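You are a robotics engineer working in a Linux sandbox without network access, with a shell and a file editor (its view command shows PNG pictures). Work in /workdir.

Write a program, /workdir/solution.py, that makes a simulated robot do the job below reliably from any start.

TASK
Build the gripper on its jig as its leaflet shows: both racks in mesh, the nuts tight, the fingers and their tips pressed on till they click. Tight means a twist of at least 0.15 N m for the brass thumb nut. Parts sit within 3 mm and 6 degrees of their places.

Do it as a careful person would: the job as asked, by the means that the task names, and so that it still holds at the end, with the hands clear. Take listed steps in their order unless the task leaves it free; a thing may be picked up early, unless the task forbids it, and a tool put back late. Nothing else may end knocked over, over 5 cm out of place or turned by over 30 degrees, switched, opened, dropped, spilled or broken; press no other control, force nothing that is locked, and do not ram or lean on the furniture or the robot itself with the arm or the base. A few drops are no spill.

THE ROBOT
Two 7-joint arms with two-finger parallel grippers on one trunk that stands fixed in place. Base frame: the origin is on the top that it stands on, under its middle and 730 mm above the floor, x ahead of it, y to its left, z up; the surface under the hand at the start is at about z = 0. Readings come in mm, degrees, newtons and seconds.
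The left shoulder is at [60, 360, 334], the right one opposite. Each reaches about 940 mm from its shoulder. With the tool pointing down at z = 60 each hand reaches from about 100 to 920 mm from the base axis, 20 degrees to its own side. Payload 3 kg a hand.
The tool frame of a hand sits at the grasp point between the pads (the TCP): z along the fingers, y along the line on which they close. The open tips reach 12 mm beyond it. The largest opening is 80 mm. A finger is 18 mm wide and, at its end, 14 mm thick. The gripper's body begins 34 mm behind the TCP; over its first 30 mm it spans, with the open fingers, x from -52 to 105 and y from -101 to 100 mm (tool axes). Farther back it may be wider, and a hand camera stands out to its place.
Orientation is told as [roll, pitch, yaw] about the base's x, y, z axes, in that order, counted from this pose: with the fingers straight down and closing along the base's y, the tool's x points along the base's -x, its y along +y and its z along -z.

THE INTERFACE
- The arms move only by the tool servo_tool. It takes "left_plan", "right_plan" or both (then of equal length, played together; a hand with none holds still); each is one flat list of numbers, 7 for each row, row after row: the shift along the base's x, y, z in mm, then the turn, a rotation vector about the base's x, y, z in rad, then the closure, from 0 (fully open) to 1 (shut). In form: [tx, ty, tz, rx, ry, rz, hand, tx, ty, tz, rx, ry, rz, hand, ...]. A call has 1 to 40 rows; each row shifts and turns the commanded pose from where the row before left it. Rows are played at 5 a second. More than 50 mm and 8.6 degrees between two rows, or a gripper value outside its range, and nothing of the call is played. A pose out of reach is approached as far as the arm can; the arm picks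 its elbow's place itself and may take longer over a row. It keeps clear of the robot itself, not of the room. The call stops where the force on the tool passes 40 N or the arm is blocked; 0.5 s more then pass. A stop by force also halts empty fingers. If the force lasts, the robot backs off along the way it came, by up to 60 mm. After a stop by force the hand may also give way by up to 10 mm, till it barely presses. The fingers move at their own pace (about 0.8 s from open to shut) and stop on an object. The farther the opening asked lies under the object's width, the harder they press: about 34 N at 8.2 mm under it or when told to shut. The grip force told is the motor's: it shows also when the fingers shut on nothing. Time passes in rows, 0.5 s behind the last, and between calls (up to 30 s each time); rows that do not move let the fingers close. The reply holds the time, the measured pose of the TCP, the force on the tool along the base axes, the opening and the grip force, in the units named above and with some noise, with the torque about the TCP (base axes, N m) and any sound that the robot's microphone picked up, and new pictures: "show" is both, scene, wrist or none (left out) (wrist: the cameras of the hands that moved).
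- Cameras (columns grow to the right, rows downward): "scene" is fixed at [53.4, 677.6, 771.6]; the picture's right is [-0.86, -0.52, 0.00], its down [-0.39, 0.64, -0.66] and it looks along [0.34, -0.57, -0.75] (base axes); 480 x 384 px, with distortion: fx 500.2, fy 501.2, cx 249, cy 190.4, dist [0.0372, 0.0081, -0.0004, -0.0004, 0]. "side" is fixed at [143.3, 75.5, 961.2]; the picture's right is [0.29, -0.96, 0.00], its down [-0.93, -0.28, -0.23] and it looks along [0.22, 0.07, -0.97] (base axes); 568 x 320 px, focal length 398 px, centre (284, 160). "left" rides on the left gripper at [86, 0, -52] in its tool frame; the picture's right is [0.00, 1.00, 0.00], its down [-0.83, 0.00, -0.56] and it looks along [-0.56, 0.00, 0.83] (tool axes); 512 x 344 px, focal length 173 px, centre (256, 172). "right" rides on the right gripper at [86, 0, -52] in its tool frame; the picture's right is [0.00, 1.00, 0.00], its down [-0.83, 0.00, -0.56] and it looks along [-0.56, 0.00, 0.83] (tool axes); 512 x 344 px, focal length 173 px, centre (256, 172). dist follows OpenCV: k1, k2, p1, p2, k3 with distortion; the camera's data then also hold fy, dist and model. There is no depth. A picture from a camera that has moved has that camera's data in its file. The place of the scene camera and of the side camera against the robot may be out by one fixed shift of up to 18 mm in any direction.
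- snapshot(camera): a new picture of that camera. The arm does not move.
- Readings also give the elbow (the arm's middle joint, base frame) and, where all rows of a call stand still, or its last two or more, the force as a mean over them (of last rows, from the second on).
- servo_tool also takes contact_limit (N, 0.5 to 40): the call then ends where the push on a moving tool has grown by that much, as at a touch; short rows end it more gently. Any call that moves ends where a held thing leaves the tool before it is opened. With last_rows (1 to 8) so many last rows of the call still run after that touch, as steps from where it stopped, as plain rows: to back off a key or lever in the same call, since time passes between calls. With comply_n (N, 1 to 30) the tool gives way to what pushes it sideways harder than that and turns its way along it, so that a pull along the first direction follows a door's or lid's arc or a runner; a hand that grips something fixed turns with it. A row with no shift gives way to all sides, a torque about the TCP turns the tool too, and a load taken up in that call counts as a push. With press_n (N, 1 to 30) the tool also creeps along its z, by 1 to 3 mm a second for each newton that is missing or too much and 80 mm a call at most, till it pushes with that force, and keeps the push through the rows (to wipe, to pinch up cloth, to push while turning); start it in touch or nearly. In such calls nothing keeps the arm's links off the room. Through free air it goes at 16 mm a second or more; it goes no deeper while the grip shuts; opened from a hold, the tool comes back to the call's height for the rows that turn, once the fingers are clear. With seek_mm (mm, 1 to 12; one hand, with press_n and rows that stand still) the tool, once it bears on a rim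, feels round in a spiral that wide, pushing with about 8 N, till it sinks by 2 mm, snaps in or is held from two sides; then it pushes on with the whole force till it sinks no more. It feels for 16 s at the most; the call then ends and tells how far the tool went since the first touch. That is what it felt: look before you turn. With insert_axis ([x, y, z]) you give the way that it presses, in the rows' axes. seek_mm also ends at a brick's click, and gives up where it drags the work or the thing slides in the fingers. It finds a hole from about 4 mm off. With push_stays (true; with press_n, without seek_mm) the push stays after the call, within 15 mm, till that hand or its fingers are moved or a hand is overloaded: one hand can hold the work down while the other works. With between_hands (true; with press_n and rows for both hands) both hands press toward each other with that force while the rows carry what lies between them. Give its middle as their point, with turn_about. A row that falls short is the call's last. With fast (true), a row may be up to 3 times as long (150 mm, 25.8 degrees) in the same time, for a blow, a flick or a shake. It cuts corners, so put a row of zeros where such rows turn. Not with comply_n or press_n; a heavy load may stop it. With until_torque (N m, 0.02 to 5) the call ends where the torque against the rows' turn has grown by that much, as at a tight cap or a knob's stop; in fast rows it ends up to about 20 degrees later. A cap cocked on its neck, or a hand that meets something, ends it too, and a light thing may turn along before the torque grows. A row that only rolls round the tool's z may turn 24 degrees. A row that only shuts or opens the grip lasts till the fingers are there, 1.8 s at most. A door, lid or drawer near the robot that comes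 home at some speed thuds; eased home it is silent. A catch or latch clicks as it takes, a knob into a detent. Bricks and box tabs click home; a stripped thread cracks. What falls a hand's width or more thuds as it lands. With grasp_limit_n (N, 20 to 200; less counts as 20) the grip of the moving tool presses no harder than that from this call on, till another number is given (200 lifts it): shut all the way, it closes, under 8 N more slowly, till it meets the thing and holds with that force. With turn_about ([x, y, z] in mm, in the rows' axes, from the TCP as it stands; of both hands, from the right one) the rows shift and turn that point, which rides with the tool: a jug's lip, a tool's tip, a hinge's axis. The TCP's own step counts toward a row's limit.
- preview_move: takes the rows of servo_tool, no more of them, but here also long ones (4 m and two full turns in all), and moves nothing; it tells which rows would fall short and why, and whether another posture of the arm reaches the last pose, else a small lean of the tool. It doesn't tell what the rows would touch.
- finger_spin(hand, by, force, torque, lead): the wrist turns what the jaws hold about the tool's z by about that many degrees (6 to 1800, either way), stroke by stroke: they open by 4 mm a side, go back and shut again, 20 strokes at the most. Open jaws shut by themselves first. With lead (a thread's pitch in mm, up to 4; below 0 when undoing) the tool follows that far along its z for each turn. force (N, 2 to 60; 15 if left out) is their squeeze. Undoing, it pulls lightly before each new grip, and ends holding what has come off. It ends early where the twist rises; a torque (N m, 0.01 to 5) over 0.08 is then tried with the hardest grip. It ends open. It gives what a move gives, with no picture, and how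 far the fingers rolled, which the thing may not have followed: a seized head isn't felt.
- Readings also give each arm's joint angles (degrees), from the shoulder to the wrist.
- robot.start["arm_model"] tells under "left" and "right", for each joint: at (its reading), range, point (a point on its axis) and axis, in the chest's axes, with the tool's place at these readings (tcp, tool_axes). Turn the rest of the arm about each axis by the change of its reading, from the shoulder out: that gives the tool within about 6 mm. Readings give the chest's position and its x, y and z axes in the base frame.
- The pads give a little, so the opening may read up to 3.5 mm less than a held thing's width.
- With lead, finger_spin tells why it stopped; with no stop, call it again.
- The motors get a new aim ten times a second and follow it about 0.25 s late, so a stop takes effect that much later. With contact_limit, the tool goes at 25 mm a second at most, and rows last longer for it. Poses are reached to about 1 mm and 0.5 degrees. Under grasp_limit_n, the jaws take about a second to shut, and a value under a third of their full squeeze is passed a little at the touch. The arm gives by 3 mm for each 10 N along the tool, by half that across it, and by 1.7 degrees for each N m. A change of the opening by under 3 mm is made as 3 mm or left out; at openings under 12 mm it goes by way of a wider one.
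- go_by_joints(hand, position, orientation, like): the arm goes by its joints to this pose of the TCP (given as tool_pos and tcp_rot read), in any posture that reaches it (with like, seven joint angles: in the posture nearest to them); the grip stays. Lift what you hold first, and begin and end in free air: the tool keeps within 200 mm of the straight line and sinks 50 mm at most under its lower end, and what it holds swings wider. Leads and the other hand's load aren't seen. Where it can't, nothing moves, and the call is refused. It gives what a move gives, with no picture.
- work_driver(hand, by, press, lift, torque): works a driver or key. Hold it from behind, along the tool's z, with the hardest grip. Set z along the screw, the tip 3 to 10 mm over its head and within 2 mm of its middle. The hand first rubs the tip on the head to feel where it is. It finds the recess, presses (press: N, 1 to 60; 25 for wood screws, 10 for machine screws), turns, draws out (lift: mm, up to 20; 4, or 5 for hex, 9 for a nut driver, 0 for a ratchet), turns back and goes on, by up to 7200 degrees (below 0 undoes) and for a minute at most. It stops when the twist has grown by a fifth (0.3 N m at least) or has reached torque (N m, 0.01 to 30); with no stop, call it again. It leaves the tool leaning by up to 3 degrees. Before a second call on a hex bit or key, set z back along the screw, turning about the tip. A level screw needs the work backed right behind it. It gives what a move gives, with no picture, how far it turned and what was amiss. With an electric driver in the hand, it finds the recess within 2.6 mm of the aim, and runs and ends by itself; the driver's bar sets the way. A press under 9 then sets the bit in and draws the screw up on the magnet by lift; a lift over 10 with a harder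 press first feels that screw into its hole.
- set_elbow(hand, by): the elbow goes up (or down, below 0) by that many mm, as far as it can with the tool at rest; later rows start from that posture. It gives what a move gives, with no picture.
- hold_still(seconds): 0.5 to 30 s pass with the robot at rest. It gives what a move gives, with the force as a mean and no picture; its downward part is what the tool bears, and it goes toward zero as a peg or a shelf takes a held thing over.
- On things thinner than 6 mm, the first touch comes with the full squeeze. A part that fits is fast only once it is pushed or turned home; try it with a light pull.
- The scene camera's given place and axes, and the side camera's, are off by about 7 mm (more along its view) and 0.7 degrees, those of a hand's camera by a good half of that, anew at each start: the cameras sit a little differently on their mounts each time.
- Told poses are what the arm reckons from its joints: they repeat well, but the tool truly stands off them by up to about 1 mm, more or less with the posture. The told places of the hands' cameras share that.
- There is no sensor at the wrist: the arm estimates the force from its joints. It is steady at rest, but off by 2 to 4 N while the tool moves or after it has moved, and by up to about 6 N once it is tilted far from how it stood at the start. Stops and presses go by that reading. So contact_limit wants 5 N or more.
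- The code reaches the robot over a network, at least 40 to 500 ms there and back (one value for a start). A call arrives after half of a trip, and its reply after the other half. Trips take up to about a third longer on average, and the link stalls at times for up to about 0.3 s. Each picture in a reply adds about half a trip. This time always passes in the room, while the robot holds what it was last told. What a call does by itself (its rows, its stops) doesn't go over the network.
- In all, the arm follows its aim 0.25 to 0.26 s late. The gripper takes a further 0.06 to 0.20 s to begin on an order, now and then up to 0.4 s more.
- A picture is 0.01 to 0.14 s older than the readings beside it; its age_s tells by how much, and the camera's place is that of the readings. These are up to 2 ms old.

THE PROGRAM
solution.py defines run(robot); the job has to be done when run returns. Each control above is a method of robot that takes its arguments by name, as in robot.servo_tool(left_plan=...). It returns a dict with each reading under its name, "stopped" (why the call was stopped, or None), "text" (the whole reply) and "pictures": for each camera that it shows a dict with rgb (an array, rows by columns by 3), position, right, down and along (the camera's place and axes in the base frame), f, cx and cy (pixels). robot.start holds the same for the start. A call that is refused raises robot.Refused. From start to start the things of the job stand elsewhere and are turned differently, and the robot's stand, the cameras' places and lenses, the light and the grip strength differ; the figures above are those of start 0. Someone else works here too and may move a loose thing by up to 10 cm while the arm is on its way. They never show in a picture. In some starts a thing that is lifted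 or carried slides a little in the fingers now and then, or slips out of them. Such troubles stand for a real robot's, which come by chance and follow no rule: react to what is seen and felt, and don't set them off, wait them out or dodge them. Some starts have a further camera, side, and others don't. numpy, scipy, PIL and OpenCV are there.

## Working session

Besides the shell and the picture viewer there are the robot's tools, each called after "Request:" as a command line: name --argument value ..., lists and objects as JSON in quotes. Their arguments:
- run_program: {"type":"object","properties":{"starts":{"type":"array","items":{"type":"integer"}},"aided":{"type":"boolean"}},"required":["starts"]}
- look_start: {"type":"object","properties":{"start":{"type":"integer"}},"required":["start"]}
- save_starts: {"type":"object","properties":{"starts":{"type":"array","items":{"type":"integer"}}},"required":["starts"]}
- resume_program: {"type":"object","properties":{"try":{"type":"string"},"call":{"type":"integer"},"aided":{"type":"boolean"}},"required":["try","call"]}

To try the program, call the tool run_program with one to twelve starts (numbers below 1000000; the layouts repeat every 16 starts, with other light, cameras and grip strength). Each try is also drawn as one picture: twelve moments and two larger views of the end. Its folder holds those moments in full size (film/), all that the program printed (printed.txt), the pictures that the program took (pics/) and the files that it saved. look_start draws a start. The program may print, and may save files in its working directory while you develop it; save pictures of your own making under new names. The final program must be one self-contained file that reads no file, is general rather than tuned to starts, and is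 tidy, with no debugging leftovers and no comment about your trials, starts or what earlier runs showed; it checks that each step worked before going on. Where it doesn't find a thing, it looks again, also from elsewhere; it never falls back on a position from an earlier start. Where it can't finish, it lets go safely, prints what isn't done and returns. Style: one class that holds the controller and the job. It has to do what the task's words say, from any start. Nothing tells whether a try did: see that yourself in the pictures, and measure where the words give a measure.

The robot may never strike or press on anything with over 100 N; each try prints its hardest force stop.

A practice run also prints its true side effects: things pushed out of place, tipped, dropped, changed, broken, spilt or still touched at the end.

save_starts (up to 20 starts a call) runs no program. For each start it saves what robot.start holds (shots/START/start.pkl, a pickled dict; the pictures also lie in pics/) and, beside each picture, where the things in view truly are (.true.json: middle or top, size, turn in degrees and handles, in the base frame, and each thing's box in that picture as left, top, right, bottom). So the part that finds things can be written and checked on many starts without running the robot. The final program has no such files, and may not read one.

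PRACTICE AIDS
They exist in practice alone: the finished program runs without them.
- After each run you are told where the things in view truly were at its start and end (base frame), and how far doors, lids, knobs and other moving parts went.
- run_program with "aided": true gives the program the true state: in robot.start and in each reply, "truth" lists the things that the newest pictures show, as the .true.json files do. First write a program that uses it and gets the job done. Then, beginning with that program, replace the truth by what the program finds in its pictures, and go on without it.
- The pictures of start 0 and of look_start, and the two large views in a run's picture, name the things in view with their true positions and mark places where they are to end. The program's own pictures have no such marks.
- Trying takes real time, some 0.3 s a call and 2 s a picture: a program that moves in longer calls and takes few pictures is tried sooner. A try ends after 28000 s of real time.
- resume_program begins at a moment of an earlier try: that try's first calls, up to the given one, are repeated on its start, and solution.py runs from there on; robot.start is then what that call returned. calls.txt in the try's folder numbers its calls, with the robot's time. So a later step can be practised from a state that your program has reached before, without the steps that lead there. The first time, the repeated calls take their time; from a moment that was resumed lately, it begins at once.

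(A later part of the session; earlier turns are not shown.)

View /workdir/v/a.png

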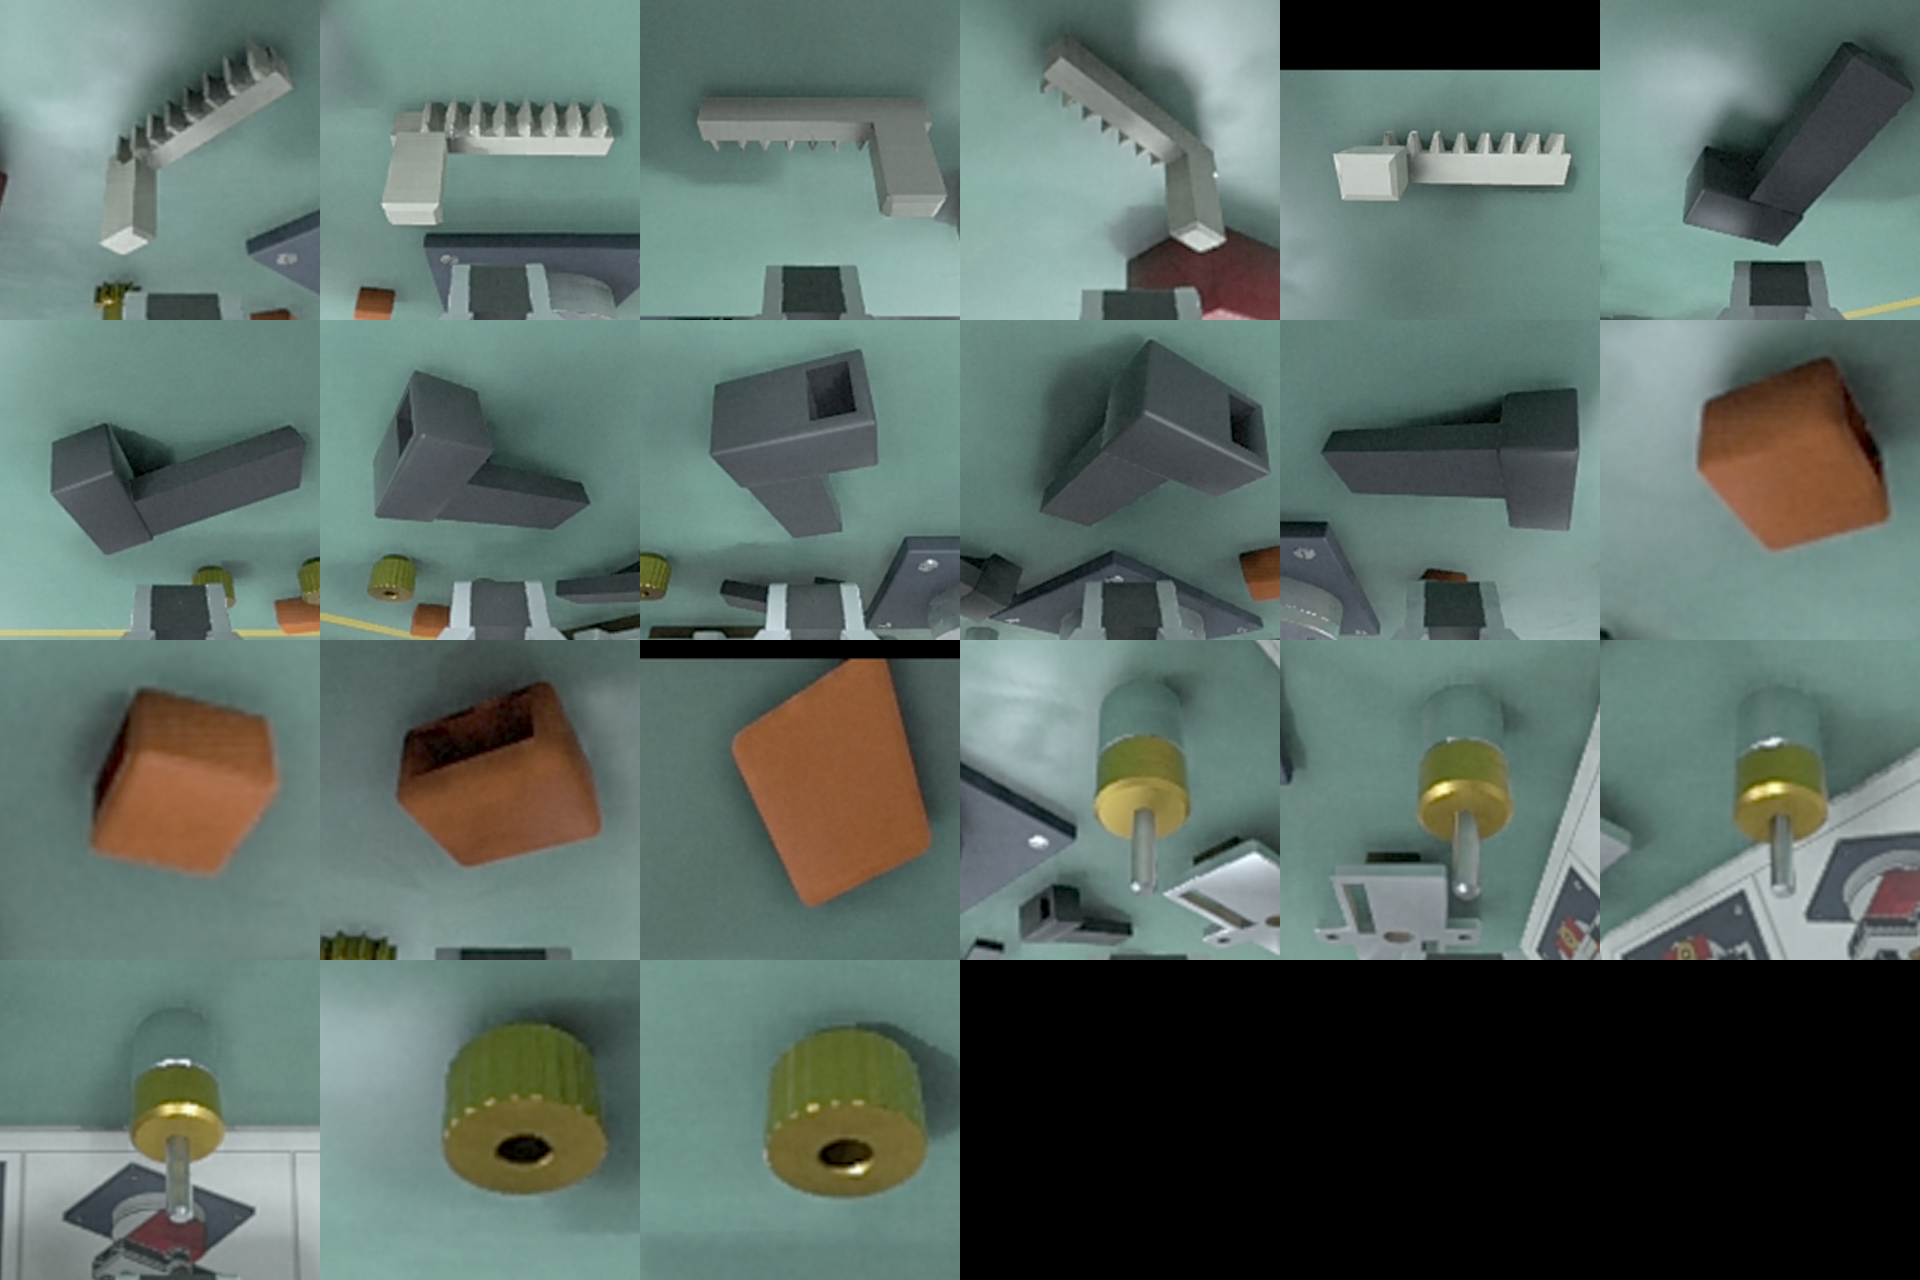

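```bash
cd /workdir; ls; ls dev runs; wc -l dev/*.py; cat dev/a_geom.py dev/b_parts.py
```

```text
dev
pics
runs
shots
solution.py
start0
v
dev:
a_geom.py
b_parts.py
base.py
build.sh
c_vision.py
d_arm.py
e_motion.py
he0.pkl
he6.pkl
m1.py
m2.py
m3.py
m4.py
m5.py
meas.py
mods.py
mont.py
x_collect.py

runs:
002_start1
003_start0
004_start0
005_start0
006_start6
007_start0
  150 dev/a_geom.py
   19 dev/b_parts.py
   30 dev/base.py
  133 dev/c_vision.py
  119 dev/d_arm.py
   91 dev/e_motion.py
    7 dev/m1.py
   15 dev/m2.py
   14 dev/m3.py
   10 dev/m4.py
   13 dev/m5.py
   98 dev/meas.py
   28 dev/mods.py
   12 dev/mont.py
   35 dev/x_collect.py
  774 total
from types import SimpleNamespace

import cv2
import numpy as np
from scipy.spatial import ConvexHull
from scipy.spatial.transform import Rotation

EX, EY, EZ = np.eye(3)


# ---------------------------------------------------------------- poses (4 x 4, mm)

def pose(position=(0, 0, 0), rotation=np.eye(3)):
    result = np.eye(4)
    result[:3, :3], result[:3, 3] = rotation, position
    return result


def turn(axis, degrees):
    return pose(rotation=Rotation.from_rotvec(np.radians(degrees) * unit(axis)).as_matrix())


def shift(x, y, z):
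    return pose((x, y, z))


def inverse(p):
    return pose(-p[:3, :3].T @ p[:3, 3], p[:3, :3].T)


def apply(p, points):
    return np.asarray(points, float) @ p[:3, :3].T + p[:3, 3]


def unit(v):
    v = np.asarray(v, float)
    return v / (np.linalg.norm(v, axis=-1, keepdims=True) + 1e-12)


def rotvec(matrix):
    return Rotation.from_matrix(matrix[:3, :3]).as_rotvec()


def nudged(p, step):
    """The pose shifted by step[:3] and turned about its own origin by step[3:], in outer axes."""
    return pose(p[:3, 3] + step[:3], Rotation.from_rotvec(step[3:]).as_matrix() @ p[:3, :3])


def difference(a, b):
    """The step that nudges pose a onto pose b."""
    return np.r_[b[:3, 3] - a[:3, 3], rotvec(b[:3, :3] @ a[:3, :3].T)]


# ---------------------------------------------------------------- solids

def prism(outline, z0, z1, top=None, cut=False):
    low = np.c_[outline, np.full(len(outline), z0)].astype(float)
    high = np.c_[outline if top is None else top, np.full(len(outline), z1)].astype(float)
    edges = [(ring[i - 1], ring[i]) for ring in (low, high) for i in range(len(ring))]
    return SimpleNamespace(corners=np.r_[low, high], edges=edges + list(zip(low, high)), cut=cut, round=None)


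def rectangle(x0, x1, y0, y1):
    return [(x0, y0), (x1, y0), (x1, y1), (x0, y1)]


def box(x0, x1, y0, y1, z0, z1, cut=False):
    return prism(rectangle(x0, x1, y0, y1), z0, z1, cut=cut)


def rod(x, y, radius, z0, z1, top=None, cut=False):
    top = radius if top is None else top
    angles = np.linspace(0, 2 * np.pi, 16 if radius < 15 else 40, endpoint=False)
    circle = np.c_[np.cos(angles), np.sin(angles)]
    solid = prism([x, y] + radius * circle, z0, z1, [x, y] + top * circle, cut)
    solid.edges, solid.round = [], (x, y, radius, top, z0, z1)
    return solid


def edge_samples(solids, spacing):
    points, tangents = [], []
    for solid in solids:
        for a, b in solid.edges:
            count = max(1, int(np.linalg.norm(b - a) / spacing + 0.3))
            points += [a + (b - a) * (i + 0.5) / count for i in range(count)]
            tangents += [unit(b - a)] * count
        if solid.round:
            x, y, r0, r1, z0, z1 = solid.round
            for radius, z in ((r0, z0), (r1, z1)):
                for a in np.linspace(0, 2 * np.pi, 4 * max(2, int(1.6 * radius / spacing + 0.4)), endpoint=False):
                    points.append([x + radius * np.cos(a), y + radius * np.sin(a), z])
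                    tangents.append([-np.sin(a), np.cos(a), 0])
    return np.array(points), np.array(tangents)


def body(solids, spacing=2.0):
    """A rigid body made of convex solids, some of them cut out, with points along its creases."""
    planes = [np.unique(np.round(ConvexHull(s.corners).equations, 5), axis=0) for s in solids]
    for plane, solid in zip(planes, solids):
        plane[:, 3] -= 0.02 if solid.cut else 0.005
    corners = np.concatenate([s.corners for s in solids if not s.cut])
    b = SimpleNamespace(planes=np.concatenate(planes), first=np.cumsum([0] + [len(p) for p in planes[:-1]]),
                        cut=np.array([s.cut for s in solids]), hull=corners[ConvexHull(corners).vertices],
                        rounds=[s.round for s in solids if s.round and not s.cut], spacing=spacing, solids=solids)
    b.middle = (corners.min(0) + corners.max(0)) / 2
    b.radius = np.linalg.norm(corners - b.middle, axis=1).max()
    points, tangents = edge_samples(solids, spacing)
    across = unit(np.cross(tangents, np.where(np.abs(tangents[:, 2:]) > 0.9, EX, EZ)))
    other = np.cross(tangents, across)
    filled = sum(depth_outside(b, points + 0.45 * (np.cos(a) * across + np.sin(a) * other)) < 0
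                 for a in (np.arange(12) + 0.5) * np.pi / 6)
    b.crease = filled % 6 > 0
    b.points, b.tangents = points[b.crease], tangents[b.crease]
    return b


def depth_outside(b, points):
    """Roughly the signed distance of points from a body, never more than the true one."""
    each = np.maximum.reduceat(points @ b.planes[:, :3].T + b.planes[:, 3], b.first, axis=1)
    distance = each[:, ~b.cut].min(1)
    return np.maximum(distance, -each[:, b.cut].min(1)) if b.cut.any() else distance


def first_hit(b, eye, rays):
    """How far along each ray (as a multiple of it) the body begins; inf where it is missed."""
    slope = rays @ b.planes[:, :3].T
    slope[np.abs(slope) < 1e-9] = 1e-9
    t = -(b.planes[:, :3] @ eye + b.planes[:, 3]) / slope
    enter = np.maximum.reduceat(np.where(slope < 0, t, 0), b.first, axis=1)
    leave = np.minimum.reduceat(np.where(slope > 0, t, np.inf), b.first, axis=1)
    hit = enter[:, ~b.cut]
    for k in np.flatnonzero(b.cut):
        hit = np.where((hit >= enter[:, k, None]) & (hit < leave[:, k, None]), leave[:, k, None], hit)
    return np.where(hit < leave[:, ~b.cut], hit, np.inf).min(1)


def outline_of_rounds(b, eye):
    points, tangents = [np.zeros((0, 3))], [np.zeros((0, 3))]
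    for x, y, r0, r1, z0, z1 in b.rounds:
        offset = eye[:2] - [x, y]
        count = int((z1 - z0) / b.spacing)
        reach = (r0 + (r1 - r0) * (eye[2] - z0) / (z1 - z0)) / (np.linalg.norm(offset) + 1e-9)
        if count and abs(reach) < 0.9:
            along = (np.arange(count)[:, None] + 0.5) / count
            for side in (-1, 1):
                a = np.arctan2(offset[1], offset[0]) + side * np.arccos(reach)
                low, high = (np.array([x + r * np.cos(a), y + r * np.sin(a), z]) for r, z in ((r0, z0), (r1, z1)))
                points.append(low + along * (high - low))
                tangents.append(np.tile(unit(high - low), (count, 1)))
    return np.concatenate(points), np.concatenate(tangents)


# ---------------------------------------------------------------- the robot's and the bench's shapes (mm)

DOWN = pose(rotation=np.diag([-1.0, 1, -1]))
CAMERA = np.array([86.0, 0, -52])
HAND_BOXES = np.array([[[-26, -102, -60], [26, 102, -34]], [[-34, -102, -126], [34, 102, -50]],
                       [[68, -22, -76], [106, 22, -34]], [[0, -14, -126], [95, 14, -60]]], float)
JAW = body([box(-10, 10, -0.5, 16, -7, 13),
            prism(rectangle(-11.5, 11.5, 10, 30), -24, -6, rectangle(-10.5, 10.5, 5, 18)),
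            box(-11.5, 11.5, 4, 30, -40, -22)], 50)
PALM = body([box(-30, 30, -110, 110, -90, -32)], 200)
TRUNK = body([rod(10, 0, 52, 0, 62), rod(10, 0, 40, 62, 100), box(-110, 74, -29, 29, 85, 130), rod(5, 0, 24, 130, 700)]
             + [rod(60, y, 78, 0, 400) for y in (-360, 360)], 500)
LEAFLET = body([prism(rectangle(0, 193, -210, 210), 0, 262, rectangle(183, 193, -210, 210))], 12)

JIG = body([box(-70, 70, -55, 55, 0, 7.8), rod(0, 0, 44.3, 7.8, 26), rod(0, 0, 13.05, 20, 26, cut=True)]
           + [rod(0, y, 2.85, 26, 90.5) for y in (-33, 33)]
           + [rod(x, y, 4, 7.8, 8.2) for x in (-59.5, 59.5) for y in (-44.5, 44.5)], 3)
```

```bash
cd /workdir; cat dev/c_vision.py dev/d_arm.py
```

```text
# ---------------------------------------------------------------- pictures

def make_view(picture, mount, tool, opening):
    """A hand camera's picture, with the hand's own fingers as things that hide the rest."""
    u, _, vt = np.linalg.svd(np.array([picture['right'], picture['down'], picture['along']], float).T)
    told = pose(picture['position'], u @ vt)
    rgb = np.asarray(picture['rgb'])
    hiders = [(JAW, tool @ turn(EZ, a) @ shift(0, opening / 2, 0)) for a in (0, 180)] + [(PALM, tool)]
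    return SimpleNamespace(told=told, camera=told @ mount, tool=tool, f=float(picture['f']), rgb=rgb, hiders=hiders,
                           centre=np.array([picture['cx'], picture['cy']]) - 0.5, opening=opening,
                           image=cv2.GaussianBlur(np.sqrt(rgb.astype(np.float32) + 4), (0, 0), 0.5))


def project(view, points):
    local = apply(inverse(view.camera), points)
    return local[..., :2] / np.maximum(local[..., 2:], 1e-3) * view.f + view.centre


def in_picture(view, pixels, border=4):
    size = np.array(view.rgb.shape[1::-1]) - 1
    return np.all((pixels > border) & (pixels < size - border), axis=-1)


def unhidden(view, points, hiders):
    eye = view.camera[:3, 3]
    seen = np.ones(len(points), bool)
    for b, p in hiders:
        rays = points - eye
        to_middle = apply(p, b.middle) - eye
        near = seen & (np.linalg.norm(np.cross(unit(rays), to_middle), axis=1) < b.radius)
        if near.any():
            hit = first_hit(b, apply(inverse(p), eye), rays[near] @ p[:3, :3])
            seen[near] = hit > 1 - 0.7 / np.linalg.norm(rays[near], axis=1)
    return seen


def visible_edges(b, p, view, hiders=()):
    """Points on the body's edges that the view shows: in space, in the picture, and the edge's normal there."""
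    points, tangents = outline_of_rounds(b, apply(inverse(p), view.camera[:3, 3]))
    points, tangents = apply(p, np.r_[b.points, points]), np.r_[b.tangents, tangents] @ p[:3, :3].T
    pixels = project(view, points)
    keep = in_picture(view, pixels) & (np.abs(np.sum(unit(points - view.camera[:3, 3]) * tangents, axis=1)) < 0.96)
    keep[keep] = unhidden(view, points[keep], [(b, p), *view.hiders, *hiders])
    along = unit(project(view, points[keep] + 0.5 * tangents[keep]) - pixels[keep])
    return points[keep], pixels[keep], along[:, ::-1] * [-1, 1]


def sample(image, pixels, method=cv2.INTER_LINEAR):
    pixels = np.asarray(pixels, np.float32)
    return cv2.remap(image, pixels[..., 0], pixels[..., 1], method, borderMode=cv2.BORDER_REPLICATE)


def find_edges(view, pixels, normals, window):
    """For each pixel, how far along its normal the likeliest edge lies, and how clear that edge is (0 to 1)."""
    steps = np.arange(-window - 1, window + 1.01, 0.5)
    line = pixels[:, None] + steps[:, None] * normals[:, None]
    side = 0.8 * normals[:, None, ::-1] * [1, -1]
    left, middle, right = (sample(view.image, line + k * side, cv2.INTER_CUBIC) for k in (-1, 0, 1))
    profile = (left + middle + right) / 3
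    slope = np.linalg.norm(profile[:, 2:] - profile[:, :-2], axis=2)
    askew = np.linalg.norm(left - right, axis=2)[:, 2:-2] / 1.6
    before, here, after = slope[:, :-2], slope[:, 1:-1], slope[:, 2:]
    clarity = np.clip((here - 1.2 * askew - 0.12) / 0.6, 0, 1) * (here >= after) * (here > before)
    merit = clarity * np.minimum(here, 3) ** 0.3 * np.exp(-0.5 * (steps[2:-2] / (0.6 * window)) ** 2)
    at = np.arange(len(pixels)), merit.argmax(1)
    bend = np.minimum(before[at] - 2 * here[at] + after[at], -1e-6)
    return steps[2:-2][at[1]] + np.clip(0.25 * (before[at] - after[at]) / bend, -0.25, 0.25), clarity[at]


def edge_equations(b, p, view, window, hiders=()):
    """Rows that tie a step of the body's pose, and one of the camera's mount, to the offsets of the edges found."""
    points, pixels, normals = visible_edges(b, p, view, hiders)
    if not len(points):
        return np.zeros((0, 12)), np.zeros(0), np.zeros(0)
    local = apply(inverse(view.camera), points)
    inner = np.c_[normals, -np.sum(normals * local[:, :2], axis=1) / local[:, 2]] * view.f / local[:, 2:]
    outer = inner @ view.camera[:3, :3].T
    rows = np.c_[outer, np.cross(points - p[:3, 3], outer), -inner, -np.cross(local, inner)]
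    return (rows, *find_edges(view, pixels, normals, window))


def robust_step(equations, pull, offset, window, sway=0.35):
    """Least squares over views that each may stand `sway` mm off, with a prior `pull` towards `offset`."""
    step, slack = np.zeros(len(pull)), [np.zeros(3)] * len(equations)
    for _ in range(5):
        normal, side, parts = pull.copy(), pull @ offset, []
        for (rows, offsets, clarity), s in zip(equations, slack):
            rows, moves = rows[:, :len(pull)], rows[:, :3]
            weight = 2 * clarity / (1 + ((offsets - rows @ step - moves @ s) / (0.27 * window)) ** 2)
            own = np.linalg.inv(moves.T @ (moves * weight[:, None]) + np.eye(3) / sway ** 2)
            shared, own_side = rows.T @ (moves * weight[:, None]), moves.T @ (weight * offsets)
            normal += rows.T @ (rows * weight[:, None]) - shared @ own @ shared.T
            side += rows.T @ (weight * offsets) - shared @ own @ own_side
            parts.append((own, shared, own_side))
        step = np.linalg.solve(normal, side)
        slack = [own @ (own_side - shared.T @ step) for own, shared, own_side in parts]
    return step


def agreement(equations, within=0.9):
    """The share of a body's visible edges that the pictures bear out."""
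    found = np.concatenate([np.minimum(2 * clarity, 1) * (np.abs(offsets) < within) for _, offsets, clarity in equations])
    return found.sum() / (len(found) + 6)


def stiffness(spread, axes=np.eye(3)):
    """A prior for a pose step from its spreads along and about the given axes (mm, degrees)."""
    frame = np.kron(np.eye(2), axes)
    return frame @ np.diag(np.r_[spread[:3], np.radians(spread[3:])] ** -2.0) @ frame.T


def fit_pose(b, start, views, pull, windows=(4, 3, 2, 1.5, 1.5), hiders=(), sway=0.3):
    """The pose near `start` at which the body's edges lie on those of the pictures, and their agreement."""
    p = start
    for window in windows:
        equations = [edge_equations(b, p, view, window, hiders) for view in views]
        p = nudged(p, robust_step(equations, pull, difference(p, start), window, sway))
    return p, agreement([edge_equations(b, p, view, 1.5, hiders) for view in views])


def fit_mount(b, start, views, mount, pull, windows):
    """Fits a body's pose and the way the camera sits on the hand together, and corrects the views."""
    p, both = start, np.zeros((12, 12))
    both[:6, :6], both[6:, 6:] = pull, stiffness([3, 3, 3, 0.4, 0.4, 0.4])
    for window in windows:
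        equations = [edge_equations(b, p, view, window) for view in views]
        step = robust_step(equations, both, np.r_[difference(p, start), difference(mount, np.eye(4))], window)
        p, mount = nudged(p, step[:6]), mount @ nudged(np.eye(4), step[6:])
        for view in views:
            view.camera = view.told @ mount
    return p, mount, agreement([edge_equations(b, p, view, 1.5) for view in views])


# ---------------------------------------------------------------- the arm

def make_arm(model, chest):
    axes = np.array(model['axis'], float)
    limits = np.radians(model['range'])
    return SimpleNamespace(at=np.radians(model['at']), low=limits[:, 0], high=limits[:, 1], axes=unit(axes),
                           points=np.array(model['point']) + chest,
                           tool=pose(np.array(model['tcp']) + chest, np.array(model['tool_axes']).T))


def forward(arm, joints):
    """For rows of joint angles: a point on each joint's axis, the axes, and the tool's pose."""
    chain = np.tile(np.eye(4), (len(joints), 1, 1))
    points, axes = np.zeros((2, len(joints), 7, 3))
    for i, (point, axis) in enumerate(zip(arm.points, arm.axes)):
        points[:, i], axes[:, i] = chain[:, :3, :3] @ point + chain[:, :3, 3], chain[:, :3, :3] @ axis
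        angle = (joints[:, i] - arm.at[i])[:, None, None]
        cross = np.cross(np.eye(3), axis)
        link = np.tile(np.eye(4), (len(joints), 1, 1))
        link[:, :3, :3] += np.sin(angle) * cross + (1 - np.cos(angle)) * (cross @ cross)
        link[:, :3, 3] = point - link[:, :3, :3] @ point
        chain = chain @ link
    return points, axes, chain @ arm.tool


def solve(arm, goals, joints, rounds=25):
    """Joint angles near the given ones that reach the goals, and whether they do."""
    joints, margin = np.array(joints, float), np.radians(4)
    for _ in range(rounds + 1):
        points, axes, tools = forward(arm, joints)
        twist = Rotation.from_matrix(goals[:, :3, :3] @ tools[:, :3, :3].transpose(0, 2, 1)).as_rotvec()
        error = np.c_[(goals[:, :3, 3] - tools[:, :3, 3]) / 300, twist]
        size = np.linalg.norm(error, axis=1, keepdims=True)
        if size.max() < 1e-3:
            break
        jacobian = np.concatenate([np.cross(axes, tools[:, None, :3, 3] - points) / 300, axes], axis=2)
        solver = jacobian @ np.linalg.inv(jacobian.transpose(0, 2, 1) @ jacobian + 2e-3 * np.eye(6))
        relax = -0.15 * joints * [0, 0, 1, 0, 0.3, 0, 0] * np.minimum(size * 10, 1)
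        error = error * np.minimum(1, 0.5 / (size + 1e-9)) - np.einsum('nij,ni->nj', jacobian, relax)
        joints = np.clip(joints + relax + np.einsum('nij,nj->ni', solver, error), arm.low + margin, arm.high - margin)
    return joints, size[:, 0] < 0.01


def postures(arm, goals):
    """The plain elbow-up posture for each goal, and whether it reaches it."""
    wrist = goals[:, :3, 3] - 200 * goals[:, :3, 2] - arm.points[0]
    joints = np.tile(np.radians([0, 15, 0, 120, 0, 45, 0]), (len(goals), 1))
    joints[:, 0] = np.arctan2(wrist[:, 1], wrist[:, 0]) * np.sign(arm.axes[0, 2])
    _, axes, tools = forward(arm, joints)
    twist = Rotation.from_matrix(goals[:, :3, :3] @ tools[:, :3, :3].transpose(0, 2, 1)).as_quat()
    middle = (arm.low[6] + arm.high[6]) / 2
    spin = 2 * np.arctan2(np.sum(twist[:, :3] * axes[:, 6], axis=1), twist[:, 3])
    joints[:, 6] = np.clip((spin - middle + np.pi) % (2 * np.pi) - np.pi + middle, arm.low[6], arm.high[6])
    return solve(arm, goals, joints, 40)


def line(a, b, step=40.0, degrees=8.0):
    """Evenly spaced poses from a (left out) to b."""
    change = difference(a, b)
    count = int(max(np.linalg.norm(change[:3]) / step, np.degrees(np.linalg.norm(change[3:])) / degrees) - 1e-6) + 1
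    return [nudged(a, change * (i + 1) / count) for i in range(count)]


def raised(p, height):
    return shift(0, 0, height) @ p


def plan_rows(start, path, closure):
    return [float(x) for a, b in zip([start] + path, path) for x in (*difference(a, b), closure)]


def surface_points(b, spacing):
    """Points all over a body, for keeping clear of it."""
    points = []
    for solid in b.solids:
        if not solid.cut:
            for a, c, d in solid.corners[ConvexHull(solid.corners).simplices]:
                count = int(max(np.linalg.norm(v) for v in (c - a, d - a, d - c)) / spacing) + 1
                points += [a + (c - a) * i / count + (d - a) * j / count
                           for i in range(count + 1) for j in range(count + 1 - i)]
    points = np.array(points)
    return points[np.unique(np.round(points / (0.6 * spacing)), axis=0, return_index=True)[1]]


def hand_boxes(opening):
    """Boxes (lowest and highest corner, tool axes) that hold the two fingers, and the rest of the hand."""
    half = opening / 2
    finger = np.array([[[-9, half, -6], [9, half + 14.5, 12]], [[-10.5, half + 4, -16], [10.5, half + 21, -6]],
                       [[-10.5, half + 4, -34], [10.5, half + 27, -16]]])
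    return np.concatenate([finger, np.sort(finger * [1, -1, 1], axis=1), HAND_BOXES])


def box_gaps(boxes, points):
    """For each box, the distance to the nearest of the points (below 0 inside it)."""
    if not len(points):
        return np.full(len(boxes), np.inf)
    beyond = np.maximum(boxes[:, None, 0] - points, points - boxes[:, None, 1])
    return (np.linalg.norm(np.maximum(beyond, 0), axis=2) + np.minimum(beyond.max(2), 0)).min(1)


def box_heights(boxes, p):
    """The height of each box's lowest corner."""
    return np.minimum(boxes[:, 0] * p[2, :3], boxes[:, 1] * p[2, :3]).sum(1) + p[2, 3]


def wrist_gap(arm, joints, cloud):
    """How far the wrist and the forearm keep from the points and from the bench."""
    points, axes, tool = (x[0] for x in forward(arm, joints[None]))
    flange, head = (tool[:3, 3] - depth * tool[:3, 2] for depth in (130, 215))
    bulge = points[5] + 75 * axes[5]
    gap = np.inf
    for a, b, radius in ((flange, head, 52), (head, points[5], 55), (points[5], bulge, 55),
                         (bulge, points[5] - 200 * axes[4] * np.sign(axes[4] @ (points[5] - points[3])), 58)):
        along = np.clip((cloud - a) @ (b - a) / ((b - a) @ (b - a)), 0, 1)
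        gap = min(gap, np.linalg.norm(cloud - a - along[:, None] * (b - a), axis=1).min() - radius,
                  min(a[2], b[2]) - radius)
    return gap
```

```bash
cd /workdir; cat dev/e_motion.py dev/x_collect.py dev/build.sh
```

```text
class Trouble(Exception):
    """A step didn't work."""


class GripperBuilder:
    """Builds the gripper on its jig, part by part."""

    # ------------------------------------------------------------ readings and plain moves

    def __init__(self, robot):
        self.robot, self.reading = robot, robot.start
        chest = np.array(robot.start['chest position'], float)
        self.arms = {hand: make_arm(robot.start['arm_model'][hand], chest) for hand in SIDES}
        self.aim = {hand: self.tool(hand) for hand in SIDES}
        self.closure = {hand: 1 - min(self.opening(hand), 80) / 80 for hand in SIDES}
        self.mount = {hand: np.eye(4) for hand in SIDES}
        self.fixed = surface_points(TRUNK, 18)

    def tool(self, hand):
        turned = Rotation.from_euler('xyz', self.reading[hand + '_tcp_rot'], degrees=True).as_matrix()
        return pose(self.reading[hand + '_tool_pos'], turned) @ DOWN

    def opening(self, hand):
        return self.reading[hand + '_gripper_width']

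    def joints(self, hand):
        return np.radians(self.reading[hand + '_joint angles'])

    def play(self, hand, path, rest=0, **options):
        """Plays the poses as rows, then `rest` still ones. Returns why the arm stopped early, or None."""
        path = list(path) + [path[-1] if len(path) else self.aim[hand]] * rest
        for i in range(0, len(path), 40):
            rows = plan_rows(self.aim[hand], path[i:i + 40], self.closure[hand])
            self.reading = self.robot.servo_tool(**{hand + '_plan': rows}, **options)
            self.aim[hand] = path[i:i + 40][-1]
            if self.reading['stopped'] or 'press_n' in options:
                self.aim[hand] = self.tool(hand)
                return self.reading['stopped']
        return None

    def look(self, hand):
        picture = self.robot.snapshot(camera=hand)['pictures'][hand]
        return make_view(picture, self.mount[hand], self.tool(hand), self.opening(hand))

    def in_reach(self, hand, path):
        path = path[::-1][::len(path) // 40 + 1][::-1]
        try:
            reply = self.robot.preview_move(**{hand + '_plan': plan_rows(self.aim[hand], path, self.closure[hand])})
        except self.robot.Refused:
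            return False
        self.why = reply['text']
        return 'fall short' not in reply['text']

    def gap(self, tool, opening, cloud):
        near = cloud[np.linalg.norm(cloud - tool[:3, 3], axis=1) < 230]
        boxes = hand_boxes(opening)
        return min(box_gaps(boxes, apply(inverse(tool), near)).min(), box_heights(boxes, tool).min())

    def route(self, hand, goal, cloud, margin=12):
        arm, start = self.arms[hand], self.aim[hand]
        (end,), (reached,) = postures(arm, goal[None])
        if not reached:
            return None
        margin = min(margin, *(self.gap(p, self.opening(hand), cloud) - 2 for p in (start, goal)))
        for rise in (None, 0, 50, 110, 190, 280):
            a, b = (p if rise is None else raised(p, max(start[2, 3], goal[2, 3]) + rise - p[2, 3]) for p in (start, goal))
            (first, last), reached = solve(arm, np.array([a, b]), [self.joints(hand), end])
            if not reached.all():
                continue
            shares = np.linspace(0, 1, int(np.abs(last - first).max() / 0.2) + 2)[1:-1, None]
            joints = first + shares * (last - first)
            swing = [raised(p, max(0, min(a[2, 3], b[2, 3]) - p[2, 3])) for p in forward(arm, joints)[2]] if len(joints) else []
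            corners = [start] + ([a] if a[2, 3] > start[2, 3] + 1 else []) + swing + ([b] if b[2, 3] > goal[2, 3] + 1 else []) + [goal]
            dense = [p for u, v in zip(corners, corners[1:]) for p in line(u, v, 20, 6)]
            if all(self.gap(p, self.opening(hand), cloud) > margin for p in dense) and \
                    all(wrist_gap(arm, q, cloud[len(self.fixed):]) > 10 for q in (first, *joints, last, end)) and \
                    self.in_reach(hand, corners[1:]):
                return [p for u, v in zip(corners, corners[1:]) for p in line(u, v)]
        return None


SIDES = {'left': 1, 'right': -1}


def camera_at(point, distance, yaw, lean, slant):
    """The tool's pose from which its camera sees the point at that distance, `slant` degrees off the vertical."""
    turned = turn(EZ, yaw) @ turn(EY, lean) @ DOWN
    ray = apply(turn(EZ, yaw) @ turn(EY, -slant), -EZ)
    return pose(point - distance * ray - apply(turned, CAMERA), turned[:3, :3])
import pickle, time
def run(robot):
    b=GripperBuilder(robot); tr=robot.start['truth']
    J=shift(396,175,0)@turn(EZ,-90)
    cl=[b.fixed,apply(J,surface_points(JIG,5)),apply(shift(549,175,0),surface_points(LEAFLET,20)),apply(shift(549,-240,0),surface_points(LEAFLET,20)),apply(shift(549,-600,0),surface_points(LEAFLET,20))]
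    for t in tr:
        if 'leaflet' in t['name']: continue
        s=np.array(t['size'])/2
        if t['tilt']>45: s=np.array([s[2],s[1],10])
        cl.append(apply(pose(t['centre'])@turn(EZ,t['yaw']),surface_points(body([box(-s[0],s[0],-s[1],s[1],-s[2],s[2])],50),6)))
    cloud=np.concatenate(cl)
    def go(h,g):
        if b.gap(g,b.opening(h),cloud)<8: return False
        r=b.route(h,g,cloud)
        if r is None: print('no route',np.round(g[:3,3]),getattr(b,'why','')[:150]); return False
        s=b.play(h,r,2)
        if s: print('STOP',s)
        return True
    def snap(h,name):
        r=robot.snapshot(camera=h); p=r['pictures'][h]; p['tool']=b.tool(h); p['opening']=b.opening(h); pickle.dump(p,open(name+'.pkl','wb'))
    go('right',shift(350,-560,340)@turn(EZ,-30)@DOWN)
    h='left'
    for i,(d,yaw,lean,sl) in enumerate([(200,0,0,20),(200,0,25,5),(190,-60,-15,35),(180,-90,0,20),(210,-130,15,10),(190,60,-15,35),(180,90,0,20),(200,30,20,15),(200,0,-20,45)]):
        if go(h,camera_at(np.array([396,175,30.]),d,yaw,lean,sl)): snap(h,f'jig_{i}')
    b.closure[h]=1.0; b.play(h,[],4)
    for k,c,d in [('rack',(373,314,14),80),('finger',(297,68,8),85),('tip',(300,161,8),75),('pinion',(270,248,12),75),('motor',(509,129,35),100),('nut',(314,-14,8),75),('cover',(482,5,12),120)]:
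        i=0;n=0
        for yaw in (-135,-90,-45,0,45,90,135):
            for lean,sl in ((-5,5),(-18,50)):
                i+=1
                for dd in (d,d+20,d+45):
                    g=camera_at(np.array(c,float),dd,yaw,lean,sl)
                    if b.gap(g,0,cloud)>8:
                        if go(h,g): snap(h,f'{k}_{i:02d}')
                        break
#!/bin/sh
cd /workdir/dev; cat a_geom.py b_parts.py c_vision.py d_arm.py "$@" > ../solution.py
```

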